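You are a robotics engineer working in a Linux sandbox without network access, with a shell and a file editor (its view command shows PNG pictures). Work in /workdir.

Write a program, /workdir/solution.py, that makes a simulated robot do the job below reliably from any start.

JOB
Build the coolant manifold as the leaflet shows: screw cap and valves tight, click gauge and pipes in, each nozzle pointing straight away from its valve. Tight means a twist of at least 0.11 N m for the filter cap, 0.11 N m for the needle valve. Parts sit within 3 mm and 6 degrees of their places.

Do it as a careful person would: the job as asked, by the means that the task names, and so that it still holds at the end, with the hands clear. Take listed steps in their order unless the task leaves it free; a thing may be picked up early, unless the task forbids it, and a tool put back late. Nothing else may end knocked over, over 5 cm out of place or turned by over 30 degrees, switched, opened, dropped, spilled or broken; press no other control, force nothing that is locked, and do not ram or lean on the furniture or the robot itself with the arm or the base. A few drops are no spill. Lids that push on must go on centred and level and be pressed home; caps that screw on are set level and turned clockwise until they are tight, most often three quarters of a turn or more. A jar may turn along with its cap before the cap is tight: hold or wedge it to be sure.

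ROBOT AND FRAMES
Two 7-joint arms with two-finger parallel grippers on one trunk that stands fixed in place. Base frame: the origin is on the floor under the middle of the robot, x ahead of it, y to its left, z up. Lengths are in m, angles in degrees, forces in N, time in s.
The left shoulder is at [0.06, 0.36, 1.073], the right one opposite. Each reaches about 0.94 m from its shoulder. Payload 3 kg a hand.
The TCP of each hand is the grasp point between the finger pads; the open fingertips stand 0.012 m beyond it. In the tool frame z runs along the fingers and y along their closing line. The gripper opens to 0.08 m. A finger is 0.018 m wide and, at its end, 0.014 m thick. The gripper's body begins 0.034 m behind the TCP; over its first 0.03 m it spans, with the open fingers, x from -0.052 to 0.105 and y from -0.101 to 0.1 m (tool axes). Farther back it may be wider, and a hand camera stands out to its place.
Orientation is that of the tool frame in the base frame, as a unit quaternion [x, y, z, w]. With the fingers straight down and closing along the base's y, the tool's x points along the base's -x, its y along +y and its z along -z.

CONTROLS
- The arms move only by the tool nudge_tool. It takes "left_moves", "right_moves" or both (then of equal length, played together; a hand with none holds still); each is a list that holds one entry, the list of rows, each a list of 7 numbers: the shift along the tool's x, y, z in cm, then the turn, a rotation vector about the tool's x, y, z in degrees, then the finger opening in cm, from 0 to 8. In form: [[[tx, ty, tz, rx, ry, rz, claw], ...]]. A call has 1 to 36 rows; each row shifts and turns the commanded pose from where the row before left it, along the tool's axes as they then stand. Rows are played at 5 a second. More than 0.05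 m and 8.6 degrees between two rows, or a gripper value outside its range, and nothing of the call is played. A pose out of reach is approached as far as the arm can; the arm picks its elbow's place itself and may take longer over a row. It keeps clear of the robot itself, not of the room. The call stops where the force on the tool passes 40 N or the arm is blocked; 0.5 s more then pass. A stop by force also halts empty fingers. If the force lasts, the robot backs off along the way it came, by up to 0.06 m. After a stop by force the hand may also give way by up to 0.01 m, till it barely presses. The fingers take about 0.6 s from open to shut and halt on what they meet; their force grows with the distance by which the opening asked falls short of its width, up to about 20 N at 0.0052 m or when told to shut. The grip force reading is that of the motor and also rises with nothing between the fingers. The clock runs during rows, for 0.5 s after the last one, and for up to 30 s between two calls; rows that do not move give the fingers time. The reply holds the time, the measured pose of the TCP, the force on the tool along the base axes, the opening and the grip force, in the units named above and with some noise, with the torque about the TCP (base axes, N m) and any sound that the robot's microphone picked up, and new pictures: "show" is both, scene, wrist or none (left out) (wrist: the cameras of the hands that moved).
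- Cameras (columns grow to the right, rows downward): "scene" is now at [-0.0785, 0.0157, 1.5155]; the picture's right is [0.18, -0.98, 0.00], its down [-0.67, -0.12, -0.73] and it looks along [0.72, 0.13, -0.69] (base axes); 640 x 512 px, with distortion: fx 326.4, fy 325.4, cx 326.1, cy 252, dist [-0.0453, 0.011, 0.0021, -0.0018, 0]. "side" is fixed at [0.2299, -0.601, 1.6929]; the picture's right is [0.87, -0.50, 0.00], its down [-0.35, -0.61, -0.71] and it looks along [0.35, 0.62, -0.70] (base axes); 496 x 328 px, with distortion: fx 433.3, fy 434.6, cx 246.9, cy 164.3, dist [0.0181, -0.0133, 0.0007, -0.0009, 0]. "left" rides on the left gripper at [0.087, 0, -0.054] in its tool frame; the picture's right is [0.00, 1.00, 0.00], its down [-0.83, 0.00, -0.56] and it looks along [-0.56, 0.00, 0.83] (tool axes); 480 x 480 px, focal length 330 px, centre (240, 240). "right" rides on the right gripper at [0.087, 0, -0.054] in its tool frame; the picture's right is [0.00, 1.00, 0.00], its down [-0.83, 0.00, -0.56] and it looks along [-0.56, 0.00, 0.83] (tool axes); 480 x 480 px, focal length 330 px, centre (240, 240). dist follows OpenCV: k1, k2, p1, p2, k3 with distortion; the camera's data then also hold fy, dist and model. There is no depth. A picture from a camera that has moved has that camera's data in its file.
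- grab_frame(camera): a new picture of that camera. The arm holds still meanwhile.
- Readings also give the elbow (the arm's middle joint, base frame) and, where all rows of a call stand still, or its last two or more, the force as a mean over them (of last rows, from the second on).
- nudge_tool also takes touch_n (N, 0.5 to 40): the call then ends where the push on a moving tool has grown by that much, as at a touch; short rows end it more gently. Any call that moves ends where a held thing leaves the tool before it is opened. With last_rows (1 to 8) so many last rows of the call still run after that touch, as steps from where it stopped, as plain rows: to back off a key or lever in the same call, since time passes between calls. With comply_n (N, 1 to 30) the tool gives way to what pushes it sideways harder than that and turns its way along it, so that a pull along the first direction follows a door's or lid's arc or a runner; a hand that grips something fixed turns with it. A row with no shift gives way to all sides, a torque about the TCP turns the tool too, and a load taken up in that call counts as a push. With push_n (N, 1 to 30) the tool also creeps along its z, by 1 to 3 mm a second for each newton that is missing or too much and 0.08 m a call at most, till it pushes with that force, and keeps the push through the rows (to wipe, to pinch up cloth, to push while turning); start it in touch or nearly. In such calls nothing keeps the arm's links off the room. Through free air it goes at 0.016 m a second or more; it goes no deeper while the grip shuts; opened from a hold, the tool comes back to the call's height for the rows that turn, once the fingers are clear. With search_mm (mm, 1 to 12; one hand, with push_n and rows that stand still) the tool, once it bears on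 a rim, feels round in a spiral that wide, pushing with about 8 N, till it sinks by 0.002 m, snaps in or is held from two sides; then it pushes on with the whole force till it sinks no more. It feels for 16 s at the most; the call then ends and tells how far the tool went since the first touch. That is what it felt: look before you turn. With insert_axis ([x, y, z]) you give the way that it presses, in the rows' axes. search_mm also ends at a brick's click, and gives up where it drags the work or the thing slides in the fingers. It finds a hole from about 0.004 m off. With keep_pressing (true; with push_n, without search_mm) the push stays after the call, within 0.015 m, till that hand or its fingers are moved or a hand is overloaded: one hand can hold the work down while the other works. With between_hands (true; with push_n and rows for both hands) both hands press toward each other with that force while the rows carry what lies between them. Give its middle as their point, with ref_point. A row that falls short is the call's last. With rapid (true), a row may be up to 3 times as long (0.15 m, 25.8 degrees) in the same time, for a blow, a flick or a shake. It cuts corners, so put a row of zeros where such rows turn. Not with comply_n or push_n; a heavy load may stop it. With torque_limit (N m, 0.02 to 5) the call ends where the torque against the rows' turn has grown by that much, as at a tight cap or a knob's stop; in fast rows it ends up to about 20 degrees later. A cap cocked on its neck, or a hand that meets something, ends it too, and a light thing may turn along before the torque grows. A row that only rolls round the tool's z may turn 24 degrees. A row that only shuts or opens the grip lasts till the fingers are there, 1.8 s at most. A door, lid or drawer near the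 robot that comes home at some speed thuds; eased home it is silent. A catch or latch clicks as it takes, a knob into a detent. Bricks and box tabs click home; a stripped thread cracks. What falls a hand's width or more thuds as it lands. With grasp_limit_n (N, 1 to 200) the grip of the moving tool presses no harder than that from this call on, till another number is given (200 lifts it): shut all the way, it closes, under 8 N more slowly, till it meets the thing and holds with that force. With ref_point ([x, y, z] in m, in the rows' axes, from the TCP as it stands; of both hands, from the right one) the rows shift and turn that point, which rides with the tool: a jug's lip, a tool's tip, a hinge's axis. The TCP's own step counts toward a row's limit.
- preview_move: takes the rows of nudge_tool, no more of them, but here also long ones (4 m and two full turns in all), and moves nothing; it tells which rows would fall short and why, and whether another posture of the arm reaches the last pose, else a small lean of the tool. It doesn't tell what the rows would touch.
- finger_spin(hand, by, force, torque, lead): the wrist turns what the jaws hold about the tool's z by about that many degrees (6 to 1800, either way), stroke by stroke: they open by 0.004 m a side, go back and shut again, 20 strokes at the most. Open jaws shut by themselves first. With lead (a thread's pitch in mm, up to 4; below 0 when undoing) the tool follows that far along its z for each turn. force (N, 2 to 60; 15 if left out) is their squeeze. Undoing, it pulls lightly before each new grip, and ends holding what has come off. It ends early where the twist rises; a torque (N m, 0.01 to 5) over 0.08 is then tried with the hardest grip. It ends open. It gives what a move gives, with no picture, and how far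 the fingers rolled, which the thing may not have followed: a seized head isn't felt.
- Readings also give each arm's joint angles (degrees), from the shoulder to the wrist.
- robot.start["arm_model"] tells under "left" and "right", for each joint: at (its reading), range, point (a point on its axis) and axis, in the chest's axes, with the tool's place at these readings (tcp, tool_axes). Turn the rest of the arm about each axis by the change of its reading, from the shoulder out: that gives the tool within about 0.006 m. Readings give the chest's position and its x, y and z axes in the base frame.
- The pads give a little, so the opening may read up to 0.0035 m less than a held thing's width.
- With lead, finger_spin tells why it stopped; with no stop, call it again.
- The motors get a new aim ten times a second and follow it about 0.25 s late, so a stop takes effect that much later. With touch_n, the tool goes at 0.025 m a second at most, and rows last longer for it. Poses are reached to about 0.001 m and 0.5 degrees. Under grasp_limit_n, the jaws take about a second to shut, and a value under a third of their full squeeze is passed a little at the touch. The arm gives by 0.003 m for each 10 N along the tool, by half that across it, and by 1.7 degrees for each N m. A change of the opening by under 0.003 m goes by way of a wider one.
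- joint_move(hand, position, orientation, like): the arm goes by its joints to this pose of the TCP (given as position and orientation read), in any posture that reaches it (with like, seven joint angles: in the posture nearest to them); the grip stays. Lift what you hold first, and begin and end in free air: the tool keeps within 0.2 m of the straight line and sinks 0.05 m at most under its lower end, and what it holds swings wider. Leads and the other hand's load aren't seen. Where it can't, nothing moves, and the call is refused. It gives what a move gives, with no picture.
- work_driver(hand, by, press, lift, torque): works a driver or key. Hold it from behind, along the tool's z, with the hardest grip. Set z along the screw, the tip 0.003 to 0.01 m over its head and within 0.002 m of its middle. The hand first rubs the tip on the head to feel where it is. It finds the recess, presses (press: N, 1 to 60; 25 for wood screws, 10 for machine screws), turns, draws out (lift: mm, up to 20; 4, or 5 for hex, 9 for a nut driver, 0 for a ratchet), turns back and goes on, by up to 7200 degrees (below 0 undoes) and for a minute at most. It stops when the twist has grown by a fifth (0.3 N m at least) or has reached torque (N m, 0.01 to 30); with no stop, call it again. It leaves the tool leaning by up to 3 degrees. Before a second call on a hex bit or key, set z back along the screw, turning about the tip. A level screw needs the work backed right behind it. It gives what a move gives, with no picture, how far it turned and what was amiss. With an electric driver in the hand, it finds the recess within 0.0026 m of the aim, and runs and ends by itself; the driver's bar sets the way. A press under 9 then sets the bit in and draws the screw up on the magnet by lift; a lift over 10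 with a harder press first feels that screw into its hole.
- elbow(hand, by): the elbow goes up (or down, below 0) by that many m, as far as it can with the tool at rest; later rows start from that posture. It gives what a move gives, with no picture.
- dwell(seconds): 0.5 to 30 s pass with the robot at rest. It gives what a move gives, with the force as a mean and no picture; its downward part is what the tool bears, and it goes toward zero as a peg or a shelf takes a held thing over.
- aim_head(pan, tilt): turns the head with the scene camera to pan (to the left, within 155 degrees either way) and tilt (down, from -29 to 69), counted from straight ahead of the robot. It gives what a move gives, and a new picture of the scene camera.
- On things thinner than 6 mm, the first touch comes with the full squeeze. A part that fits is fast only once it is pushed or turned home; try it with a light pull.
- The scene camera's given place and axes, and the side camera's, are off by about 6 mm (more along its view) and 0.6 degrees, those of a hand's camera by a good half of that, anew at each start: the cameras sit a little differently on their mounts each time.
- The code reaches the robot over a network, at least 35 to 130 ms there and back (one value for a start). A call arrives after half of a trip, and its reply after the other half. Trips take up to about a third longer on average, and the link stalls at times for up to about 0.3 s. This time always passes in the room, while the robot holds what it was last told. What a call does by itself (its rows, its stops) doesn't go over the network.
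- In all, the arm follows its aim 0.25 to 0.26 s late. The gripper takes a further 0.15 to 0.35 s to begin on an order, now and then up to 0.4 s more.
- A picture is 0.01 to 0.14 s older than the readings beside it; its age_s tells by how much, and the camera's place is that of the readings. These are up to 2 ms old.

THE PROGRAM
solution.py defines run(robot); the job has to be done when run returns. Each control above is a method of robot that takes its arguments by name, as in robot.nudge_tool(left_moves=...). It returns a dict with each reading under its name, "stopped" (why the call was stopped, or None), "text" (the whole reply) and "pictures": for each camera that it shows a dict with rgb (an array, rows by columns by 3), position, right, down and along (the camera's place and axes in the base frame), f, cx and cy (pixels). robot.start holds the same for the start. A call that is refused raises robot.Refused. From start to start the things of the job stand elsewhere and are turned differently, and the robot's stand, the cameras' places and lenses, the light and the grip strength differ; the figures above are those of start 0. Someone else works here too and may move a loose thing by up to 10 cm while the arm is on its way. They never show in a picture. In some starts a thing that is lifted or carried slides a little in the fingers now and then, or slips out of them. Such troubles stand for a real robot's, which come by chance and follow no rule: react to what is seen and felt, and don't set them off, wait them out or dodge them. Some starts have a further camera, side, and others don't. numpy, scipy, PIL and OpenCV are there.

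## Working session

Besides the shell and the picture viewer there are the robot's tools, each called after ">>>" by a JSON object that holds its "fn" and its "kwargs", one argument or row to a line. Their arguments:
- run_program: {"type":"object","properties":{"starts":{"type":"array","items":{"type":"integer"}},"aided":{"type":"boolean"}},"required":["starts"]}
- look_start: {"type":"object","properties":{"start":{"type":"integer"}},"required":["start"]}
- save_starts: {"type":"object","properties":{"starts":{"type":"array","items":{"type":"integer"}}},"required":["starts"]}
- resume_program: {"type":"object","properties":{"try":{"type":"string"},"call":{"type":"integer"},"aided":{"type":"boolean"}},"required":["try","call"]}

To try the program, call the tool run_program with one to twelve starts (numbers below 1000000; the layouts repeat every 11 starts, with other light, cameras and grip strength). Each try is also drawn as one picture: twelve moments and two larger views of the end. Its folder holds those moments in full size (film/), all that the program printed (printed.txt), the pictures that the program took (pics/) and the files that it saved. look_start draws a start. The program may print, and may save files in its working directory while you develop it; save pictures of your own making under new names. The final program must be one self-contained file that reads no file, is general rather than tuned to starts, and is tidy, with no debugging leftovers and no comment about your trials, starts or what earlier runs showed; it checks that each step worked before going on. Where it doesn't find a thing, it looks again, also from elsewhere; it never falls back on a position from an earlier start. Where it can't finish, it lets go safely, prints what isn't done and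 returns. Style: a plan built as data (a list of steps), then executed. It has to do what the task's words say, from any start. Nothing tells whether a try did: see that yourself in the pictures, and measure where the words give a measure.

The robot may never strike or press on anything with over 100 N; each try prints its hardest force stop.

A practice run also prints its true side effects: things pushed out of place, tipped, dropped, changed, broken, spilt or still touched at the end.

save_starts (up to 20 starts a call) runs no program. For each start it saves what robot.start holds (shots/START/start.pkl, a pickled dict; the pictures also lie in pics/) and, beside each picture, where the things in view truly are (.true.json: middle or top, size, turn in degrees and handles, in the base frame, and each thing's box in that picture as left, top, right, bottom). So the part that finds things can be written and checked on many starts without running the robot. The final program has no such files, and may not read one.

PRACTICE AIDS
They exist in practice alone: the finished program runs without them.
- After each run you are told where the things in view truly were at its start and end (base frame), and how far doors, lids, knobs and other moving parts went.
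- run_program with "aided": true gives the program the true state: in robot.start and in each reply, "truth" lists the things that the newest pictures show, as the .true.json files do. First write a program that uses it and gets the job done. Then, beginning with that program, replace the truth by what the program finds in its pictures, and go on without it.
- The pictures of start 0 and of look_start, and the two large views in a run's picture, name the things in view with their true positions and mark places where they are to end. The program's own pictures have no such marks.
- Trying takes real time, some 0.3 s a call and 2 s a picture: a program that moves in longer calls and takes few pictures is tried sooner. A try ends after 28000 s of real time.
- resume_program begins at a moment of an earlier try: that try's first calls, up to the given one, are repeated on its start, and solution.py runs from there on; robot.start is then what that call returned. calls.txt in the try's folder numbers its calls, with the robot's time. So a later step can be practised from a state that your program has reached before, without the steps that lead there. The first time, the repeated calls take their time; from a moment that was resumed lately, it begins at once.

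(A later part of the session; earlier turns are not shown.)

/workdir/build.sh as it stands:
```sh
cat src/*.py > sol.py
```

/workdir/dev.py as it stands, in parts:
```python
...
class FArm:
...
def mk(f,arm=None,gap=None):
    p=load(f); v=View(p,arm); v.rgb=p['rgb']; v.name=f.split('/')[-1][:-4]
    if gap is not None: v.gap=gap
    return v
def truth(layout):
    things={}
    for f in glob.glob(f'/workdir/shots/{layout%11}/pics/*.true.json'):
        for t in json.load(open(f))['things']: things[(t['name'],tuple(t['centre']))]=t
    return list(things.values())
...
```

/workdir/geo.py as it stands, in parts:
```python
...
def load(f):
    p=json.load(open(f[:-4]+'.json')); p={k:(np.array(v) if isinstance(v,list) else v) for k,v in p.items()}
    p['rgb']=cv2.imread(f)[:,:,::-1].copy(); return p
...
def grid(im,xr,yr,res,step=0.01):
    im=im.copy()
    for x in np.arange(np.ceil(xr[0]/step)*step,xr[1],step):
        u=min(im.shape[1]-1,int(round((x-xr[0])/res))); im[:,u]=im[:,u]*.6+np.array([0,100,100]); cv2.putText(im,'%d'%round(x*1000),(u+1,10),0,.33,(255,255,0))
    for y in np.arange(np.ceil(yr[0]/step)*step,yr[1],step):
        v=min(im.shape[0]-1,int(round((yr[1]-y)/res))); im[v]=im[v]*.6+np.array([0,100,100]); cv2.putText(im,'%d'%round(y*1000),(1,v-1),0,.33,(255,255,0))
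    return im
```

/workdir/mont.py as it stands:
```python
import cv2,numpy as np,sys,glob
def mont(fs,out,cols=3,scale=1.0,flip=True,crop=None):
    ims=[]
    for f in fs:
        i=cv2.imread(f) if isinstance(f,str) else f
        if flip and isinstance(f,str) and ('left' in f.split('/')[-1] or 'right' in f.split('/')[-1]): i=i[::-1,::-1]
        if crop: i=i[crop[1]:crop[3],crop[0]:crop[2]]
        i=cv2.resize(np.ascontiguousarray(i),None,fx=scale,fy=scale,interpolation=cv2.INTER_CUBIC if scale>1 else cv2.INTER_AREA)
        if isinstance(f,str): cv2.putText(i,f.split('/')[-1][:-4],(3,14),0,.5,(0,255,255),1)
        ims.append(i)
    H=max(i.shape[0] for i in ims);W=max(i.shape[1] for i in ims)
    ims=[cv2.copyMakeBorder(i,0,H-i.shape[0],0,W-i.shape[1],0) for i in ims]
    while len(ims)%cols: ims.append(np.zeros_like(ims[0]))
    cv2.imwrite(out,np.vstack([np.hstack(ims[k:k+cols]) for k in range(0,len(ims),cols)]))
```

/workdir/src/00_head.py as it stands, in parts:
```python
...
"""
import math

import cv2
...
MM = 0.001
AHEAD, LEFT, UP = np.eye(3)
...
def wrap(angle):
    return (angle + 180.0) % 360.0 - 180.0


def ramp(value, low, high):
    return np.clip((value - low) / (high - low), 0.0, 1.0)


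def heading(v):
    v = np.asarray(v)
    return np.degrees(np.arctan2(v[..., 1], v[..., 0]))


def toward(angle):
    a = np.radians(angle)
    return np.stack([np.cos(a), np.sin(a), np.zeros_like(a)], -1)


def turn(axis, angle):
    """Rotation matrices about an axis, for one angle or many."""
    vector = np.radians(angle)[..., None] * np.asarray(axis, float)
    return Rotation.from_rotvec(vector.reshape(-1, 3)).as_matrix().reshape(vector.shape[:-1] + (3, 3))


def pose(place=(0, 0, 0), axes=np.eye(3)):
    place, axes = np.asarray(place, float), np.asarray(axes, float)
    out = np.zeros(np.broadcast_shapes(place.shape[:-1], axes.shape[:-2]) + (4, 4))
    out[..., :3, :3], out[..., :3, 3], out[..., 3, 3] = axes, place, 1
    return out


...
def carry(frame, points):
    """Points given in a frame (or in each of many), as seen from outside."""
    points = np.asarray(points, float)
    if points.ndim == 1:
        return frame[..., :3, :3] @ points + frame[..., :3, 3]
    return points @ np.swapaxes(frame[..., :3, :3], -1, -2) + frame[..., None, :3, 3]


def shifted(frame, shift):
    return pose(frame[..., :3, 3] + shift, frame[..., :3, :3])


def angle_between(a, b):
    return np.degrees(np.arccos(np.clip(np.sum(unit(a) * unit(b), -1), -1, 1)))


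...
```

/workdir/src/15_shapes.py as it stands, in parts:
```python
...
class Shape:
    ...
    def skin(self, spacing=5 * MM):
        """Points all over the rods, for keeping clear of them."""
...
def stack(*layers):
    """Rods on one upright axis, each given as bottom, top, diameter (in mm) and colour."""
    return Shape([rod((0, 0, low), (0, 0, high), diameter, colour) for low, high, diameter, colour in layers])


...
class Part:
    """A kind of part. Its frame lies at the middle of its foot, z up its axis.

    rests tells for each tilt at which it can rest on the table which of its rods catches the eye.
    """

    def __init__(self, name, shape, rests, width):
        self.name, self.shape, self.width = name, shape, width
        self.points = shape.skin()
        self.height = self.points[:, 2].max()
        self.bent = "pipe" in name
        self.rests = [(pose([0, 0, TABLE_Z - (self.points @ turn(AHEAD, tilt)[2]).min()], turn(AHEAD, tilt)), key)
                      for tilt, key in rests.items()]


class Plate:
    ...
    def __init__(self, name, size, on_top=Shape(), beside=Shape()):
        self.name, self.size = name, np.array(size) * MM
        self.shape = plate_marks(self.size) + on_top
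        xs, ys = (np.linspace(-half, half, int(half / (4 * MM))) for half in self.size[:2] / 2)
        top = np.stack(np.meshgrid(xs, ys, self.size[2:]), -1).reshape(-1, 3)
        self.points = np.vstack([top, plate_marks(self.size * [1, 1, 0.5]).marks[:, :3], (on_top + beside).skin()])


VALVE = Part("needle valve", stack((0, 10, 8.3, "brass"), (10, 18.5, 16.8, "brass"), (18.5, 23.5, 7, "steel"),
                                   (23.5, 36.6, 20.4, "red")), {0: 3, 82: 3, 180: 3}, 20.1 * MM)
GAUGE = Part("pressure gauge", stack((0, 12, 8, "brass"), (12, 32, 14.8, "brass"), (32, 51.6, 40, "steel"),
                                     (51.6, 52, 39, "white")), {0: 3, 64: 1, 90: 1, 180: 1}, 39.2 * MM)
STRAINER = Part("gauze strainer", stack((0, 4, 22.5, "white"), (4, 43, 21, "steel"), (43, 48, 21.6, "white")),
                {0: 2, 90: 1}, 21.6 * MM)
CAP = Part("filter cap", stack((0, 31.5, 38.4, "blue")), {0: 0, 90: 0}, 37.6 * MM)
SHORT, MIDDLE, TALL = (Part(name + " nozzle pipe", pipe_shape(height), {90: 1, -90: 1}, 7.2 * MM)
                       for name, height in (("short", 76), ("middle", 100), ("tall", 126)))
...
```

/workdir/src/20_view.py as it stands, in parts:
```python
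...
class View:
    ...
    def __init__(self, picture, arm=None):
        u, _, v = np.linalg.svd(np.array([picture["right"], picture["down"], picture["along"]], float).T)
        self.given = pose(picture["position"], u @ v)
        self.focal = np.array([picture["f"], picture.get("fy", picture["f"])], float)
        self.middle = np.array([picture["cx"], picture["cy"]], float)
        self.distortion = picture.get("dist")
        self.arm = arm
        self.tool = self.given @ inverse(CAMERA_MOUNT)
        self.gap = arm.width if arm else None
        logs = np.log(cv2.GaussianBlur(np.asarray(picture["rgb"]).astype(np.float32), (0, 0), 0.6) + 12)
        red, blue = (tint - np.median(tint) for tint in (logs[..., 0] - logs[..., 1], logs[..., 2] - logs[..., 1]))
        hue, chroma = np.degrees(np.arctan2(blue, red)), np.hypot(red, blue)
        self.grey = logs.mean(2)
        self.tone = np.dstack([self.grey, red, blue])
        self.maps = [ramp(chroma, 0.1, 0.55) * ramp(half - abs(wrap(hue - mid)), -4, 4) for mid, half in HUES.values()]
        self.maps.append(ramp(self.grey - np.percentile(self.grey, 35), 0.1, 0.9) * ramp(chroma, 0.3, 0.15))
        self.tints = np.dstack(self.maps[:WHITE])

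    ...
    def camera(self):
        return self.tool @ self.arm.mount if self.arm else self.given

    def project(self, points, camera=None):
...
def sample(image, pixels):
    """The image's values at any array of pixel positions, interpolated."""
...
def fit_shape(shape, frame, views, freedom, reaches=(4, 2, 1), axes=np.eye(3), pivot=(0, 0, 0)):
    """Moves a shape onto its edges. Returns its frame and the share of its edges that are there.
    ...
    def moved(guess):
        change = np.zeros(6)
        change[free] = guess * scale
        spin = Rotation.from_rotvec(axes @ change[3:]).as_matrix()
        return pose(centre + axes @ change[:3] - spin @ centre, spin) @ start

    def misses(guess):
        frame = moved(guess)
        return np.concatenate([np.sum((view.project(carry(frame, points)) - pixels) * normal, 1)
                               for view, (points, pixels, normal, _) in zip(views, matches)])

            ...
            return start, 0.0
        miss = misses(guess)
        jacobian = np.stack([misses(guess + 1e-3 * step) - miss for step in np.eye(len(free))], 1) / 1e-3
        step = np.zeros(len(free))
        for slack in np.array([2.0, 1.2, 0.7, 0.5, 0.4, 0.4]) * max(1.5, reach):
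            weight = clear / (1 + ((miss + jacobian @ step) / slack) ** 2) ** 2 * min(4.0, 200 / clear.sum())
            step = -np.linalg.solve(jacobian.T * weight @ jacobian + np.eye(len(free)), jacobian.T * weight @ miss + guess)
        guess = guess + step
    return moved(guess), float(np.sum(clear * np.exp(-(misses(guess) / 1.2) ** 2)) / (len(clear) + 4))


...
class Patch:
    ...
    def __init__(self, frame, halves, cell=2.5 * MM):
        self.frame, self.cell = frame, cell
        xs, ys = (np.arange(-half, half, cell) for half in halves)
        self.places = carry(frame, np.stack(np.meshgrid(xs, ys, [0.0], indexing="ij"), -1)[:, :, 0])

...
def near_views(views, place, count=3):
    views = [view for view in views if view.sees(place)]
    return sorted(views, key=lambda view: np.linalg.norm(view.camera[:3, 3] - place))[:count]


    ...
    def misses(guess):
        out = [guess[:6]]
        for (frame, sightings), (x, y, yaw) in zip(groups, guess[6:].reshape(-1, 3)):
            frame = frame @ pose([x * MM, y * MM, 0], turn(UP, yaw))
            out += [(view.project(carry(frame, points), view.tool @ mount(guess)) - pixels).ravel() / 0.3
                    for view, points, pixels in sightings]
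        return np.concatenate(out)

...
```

View /workdir/pics/m1.png

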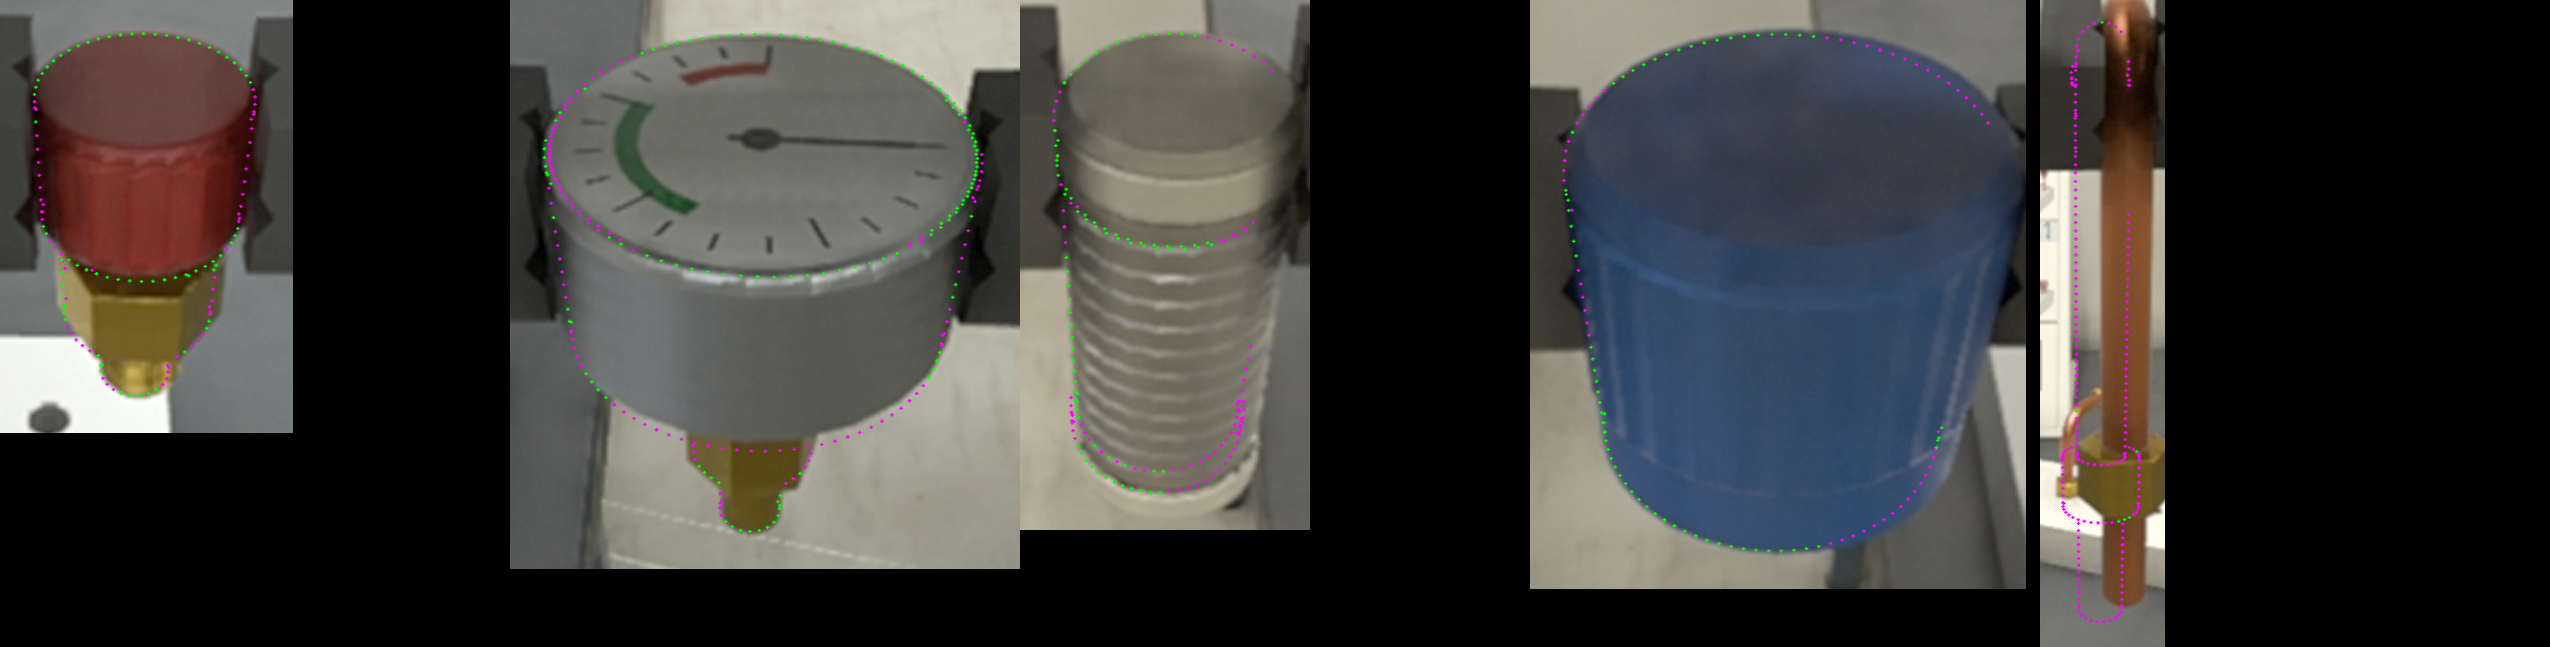

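```bash
cd /workdir
cat runs/007_start1/solution.py | cut -c1-220 | tail -40; grep -n -i "sank\|snap\|search\|spin" runs/007_start1/printed.txt | cut -c1-330 | tail -12
```

```text
import sys,os,json
sys.path.insert(0,'/workdir')
from lib import *
def run(robot):
    b=Exp(robot); h='right'; R=down(0)
    b.grip(h,6); N=np.array([0.6155,-0.066,0.77])
    b.mv(h,N+[0,0,0.07],R); b.fine(h,N+[0,0,0.033],R); b.grip(h,0)
    for i in range(5):
        b.last=robot.finger_spin(hand=h,by=360,force=15,torque=0.16,lead=2.0); b.say('spin',h); b.pic(h); b.hold(h,1); b.truth('cap');b.truth('block')
    b.last=robot.finger_spin(hand=h,by=90,force=15,torque=0.25,lead=2.0); b.say('spin',h); b.pic(h); b.hold(h,1); b.truth('cap');b.truth('block')
    b.grip(h,6); p,Q=b.pose(h); b.mv(h,p+[0,0,.1],Q); b.mv(h,p+[0,0,.12],R); b.pic(h); b.hold(h,1); b.truth('block')
    T={t['name']:t for t in b.last['truth']}
    B=T['manifold block']; yaw=B['yaw']; G=np.array([*B['centre'][:2],.77])+Rz(yaw)@[-0.0245,0,0]
    # middle pipe
    a=85-90; S=np.array([0.88,-0.133,0.74])-Rz(a)@[0.0235,0,0]
    R=down(a,35); z=R[:,2]; P=S+[0,0,0.092]
    b.mv(h,P-z*.08,R,claw=3); b.pic(h); b.fine(h,P-z*.03,R); b.mv(h,P,R,step=.01); b.fine(h,P,R); b.pic(h); b.grip(h,0); b.pic(h)
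    b.mv(h,P+[0,0,0.03],R,step=.004); b.hold(h,3); b.pic(h);b.mv(h,P+[0,0,0.1],R)
    R=down(0,35); b.mv(h,[0.62,-0.1,0.98],R)
    Q=down(-90,56); c=np.array([0.63,0.10,0.95]); b.mv('left',c-Q@CAM,Q,claw=8); b.pic('left'); b.say('show',h); b.pic(h); b.truth('pipe')
    b.mv('left',[0.5,0.35,1.0],down(0))
    H=G+Rz(yaw)@[0.090,-0.018,0]; R=down(yaw-90+10,35)
    b.mv(h,H+[0,0,0.12],R); b.fine(h,H+[0,0,0.090],R); b.pic(h)
    b.mv(h,H+[0,0,0.06],R,step=.002,touch_n=3); b.hold(h,3); b.pic(h)
    b.hold(h,10,push_n=10,search_mm=4,insert_axis=(R.T@[0,0,-1]).tolist()); b.pic(h)
    p,R=b.pose(h); b.mv(h,p+[0,0,0.004],R,step=.001,touch_n=5); b.hold(h,3); b.truth('pipe')
    p,R=b.pose(h); b.mv(h,p,Rz(-10)@R,turn=2); b.hold(h,3); b.pic(h); b.truth('middle'); b.truth('block')
    b.grip(h,3); b.mv(h,p-R[:,2]*.08,R); b.pic(h); b.hold(h,1); b.truth('middle'); b.truth('block')
8:spin 427.3 [0.621, -0.0631, 0.823] [-0.001, 1.0, 0.018, 0.007] force: [0.1, 0.1, 0.4] | mean force: [0.07, 0.37, 0.8] | ft_torque: [0.0, 0.01, 0.01] | width: 0.0001 | grip_force: 21.3 | stops so far: 4, the hardest at 49 N | fingers rolled: 0.0 | strokes: 0 | stopped: the jaws are shut, and hold nothing
12:spin 430.4 [0.6211, -0.0631, 0.823] [-0.001, 1.0, 0.018, 0.007] force: [0.4, -0.3, -0.2] | mean force: [-0.03, -0.03, -0.05] | ft_torque: [0.01, 0.02, 0.01] | width: 0.0001 | grip_force: 21.1 | stops so far: 4, the hardest at 49 N | fingers rolled: 0.0 | strokes: 0 | stopped: the jaws are shut, and hold nothing
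16:spin 433.3 [0.621, -0.0631, 0.823] [-0.001, 1.0, 0.018, 0.007] force: [-0.9, 1.1, 0.8] | mean force: [-0.01, 0.02, 0.03] | ft_torque: [0.0, 0.0, 0.0] | width: 0.0001 | grip_force: 20.9 | stops so far: 4, the hardest at 49 N | fingers rolled: 0.0 | strokes: 0 | stopped: the jaws are shut, and hold nothing
20:spin 436.3 [0.6211, -0.0631, 0.823] [-0.001, 1.0, 0.018, 0.007] force: [1.2, 0.6, -0.1] | mean force: [0.17, 0.0, -0.03] | ft_torque: [0.02, -0.01, -0.01] | width: 0.0001 | grip_force: 20.8 | stops so far: 4, the hardest at 49 N | fingers rolled: 0.0 | strokes: 0 | stopped: the jaws are shut, and hold nothing
24:spin 439.2 [0.621, -0.0631, 0.823] [-0.001, 1.0, 0.018, 0.007] force: [-0.4, -0.8, 0.2] | mean force: [-0.1, 0.04, 0.14] | ft_torque: [-0.05, 0.03, 0.01] | width: 0.0001 | grip_force: 21.3 | stops so far: 4, the hardest at 49 N | fingers rolled: 0.0 | strokes: 0 | stopped: the jaws are shut, and hold nothing
28:spin 442.1 [0.621, -0.0631, 0.823] [-0.001, 1.0, 0.018, 0.007] force: [-0.5, -0.4, 0.0] | mean force: [0.05, 0.04, 0.02] | ft_torque: [0.0, 0.03, 0.04] | width: 0.0001 | grip_force: 21.5 | stops so far: 4, the hardest at 49 N | fingers rolled: 0.0 | strokes: 0 | stopped: the jaws are shut, and hold nothing
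47:hold 492.1 [0.6341, 0.0588, 0.8358] [-0.064, 0.95, 0.02, 0.303] force: [-2.8, -1.2, 1.3] | mean force: [-3.27, -2.31, 6.3] | ft_torque: [0.04, -0.08, -0.01] | width: 0.0072 | grip_force: 30.0 | the right tool went since the first touch: [-0.0027, -0.001, -0.0008] | heard: snap | stops so far: 4, the hardest at 49 N | stopped 
```

```bash
cd /workdir; python - <<'E'
s=open('src/00_head.py').read()
s=s.replace("import math\n","import itertools\nimport math\nfrom collections import namedtuple\n")
s=s.replace('''def angle_between''','''def raised(frame, height):
    return shifted(frame, UP * max(0.0, height - frame[2, 3]))


def combinations(*values):
    return [grid.ravel() for grid in np.meshgrid(*(np.asarray(v, float) for v in values), indexing="ij")]


def angle_between''')
open('src/00_head.py','w').write(s)
s=open('src/15_shapes.py').read()
s=s.replace("def __init__(self, name, shape, rests, width):\n        self.name, self.shape, self.width = name, shape, width","def __init__(self, name, shape, rests, grip, width):\n        self.name, self.shape, self.grip, self.width = name, shape, np.multiply(grip, MM), width * MM")
s=s.replace("which of its rods catches the eye.\n","which of its rods catches the eye.\n    grip is the point where the pads take it, and width is the opening that then reads (in mm).\n")
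s=s.replace("180: 3}, 20.1 * MM","180: 3}, (0, 0, 30), 20.1").replace("180: 1}, 39.2 * MM","180: 1}, (0, 0, 44), 39.2").replace("90: 1}, 21.6 * MM","90: 1}, (0, 0, 43), 21.6").replace("90: 0}, 37.6 * MM","90: 0}, (0, 0, 22), 37.6").replace("-90: 1}, 7.2 * MM","-90: 1}, (4, 0, height - 13), 7.2")
s=s.replace("        self.height = self.points[:, 2].max()\n","        self.box = np.array([self.points.min(0), self.points.max(0)])\n")
s=s.replace("(on_top + beside).skin()])\n","(on_top + beside).skin()])\n        self.box = np.array([self.points.min(0) * [1, 1, 0], self.points.max(0)])\n")
open('src/15_shapes.py','w').write(s)
s=open('src/20_view.py').read()
s=s.replace("    return moved(guess), float(np.sum(clear * np.exp(-(misses(guess) / 1.2) ** 2)) / (len(clear) + 4))","""    slack = np.concatenate([np.full(len(match[3]), max(1.2, 0.7 * MM * view.focal[0] / np.linalg.norm(view.camera[:3, 3] - centre)))
                            for view, match in zip(views, matches)])
    return moved(guess), float(np.sum(clear * np.exp(-(misses(guess) / slack) ** 2)) / (len(clear) + 4))""")
s=s.replace("        self.tone = np.dstack([self.grey, red, blue])\n","        self.tone = np.dstack([self.grey, red, blue])\n")
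s+='''def read_dial(frame, views):
    """The gauge's frame turned to its dial, which the green and the red arc of the scale give away."""
    angles = np.arange(0, 360, 3.0)
    ring = toward(angles)[:, None] * np.linspace(10, 15, 6)[:, None] * MM + GAUGE.box[1, 2] * UP
    tint = sum(sample(view.tone, view.project(carry(frame, ring)))[..., 1].mean(1) for view in views)
    arcs = [ramp(22 - abs(wrap(angles - yaw - DIAL_RED)), -3, 3) - ramp(45 - abs(wrap(angles - yaw - DIAL_GREEN)), -3, 3)
            for yaw in angles]
    return frame @ pose(axes=turn(UP, angles[np.argmax(np.array(arcs) @ (tint - tint.mean()))]))


'''
open('src/20_view.py','w').write(s)
E
cat >> src/15_shapes.py <<'E'
DIAL_GREEN, DIAL_RED = 60.0, -22.0


E
sh build.sh; cat > /tmp/t4.py <<'E'
import sys,pickle; sys.path.insert(0,'/workdir')
from dev import *
cal=pickle.load(open('/tmp/cal008.pkl','rb'))
out=[]
for s in (11,12,13,15,17,20,21):
    d=f'/workdir/runs/008_start{s}/'
    arms={k:FArm(k) for k in('left','right')}
    for k in arms: arms[k].mount=cal[s,k]
    V=[mk(f,arms[f.split('_')[-1][:-4]]) for f in sorted(glob.glob(d+'pics/*.png')) if int(f.split('/')[-1][:3])>11]
    x=[x for x in truth(s) if 'gauge' in x['name']][0]; F=pose([*x['centre'][:2],.74],turn(UP,x['yaw'])); nv=near_views(V,carry(F,[0,0,.052]),1)
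    if not nv: continue
    F,q=fit_shape(GAUGE.shape,F,nv,[5,5,0,0,0,0])
    g=np.stack(np.meshgrid(np.arange(-22,22,.2),np.arange(22,-22,-.2),[52]),-1)[:,:,0]*MM
    out.append(sample(nv[0].rgb,nv[0].project(carry(F,g)))[:,:,::-1]); print(s,round(q,2),wrap(heading(read_dial(F,nv)[:3,0])-x['yaw']))
mont(out,'/workdir/pics/m1.png',7,1)
E
python /tmp/t4.py
```

```text
11 0.69 3.0
12 0.66 0.0
13 0.74 0.0
15 0.61 3.0
17 0.6 -6.0
20 0.57 0.0
21 0.72 3.0
```

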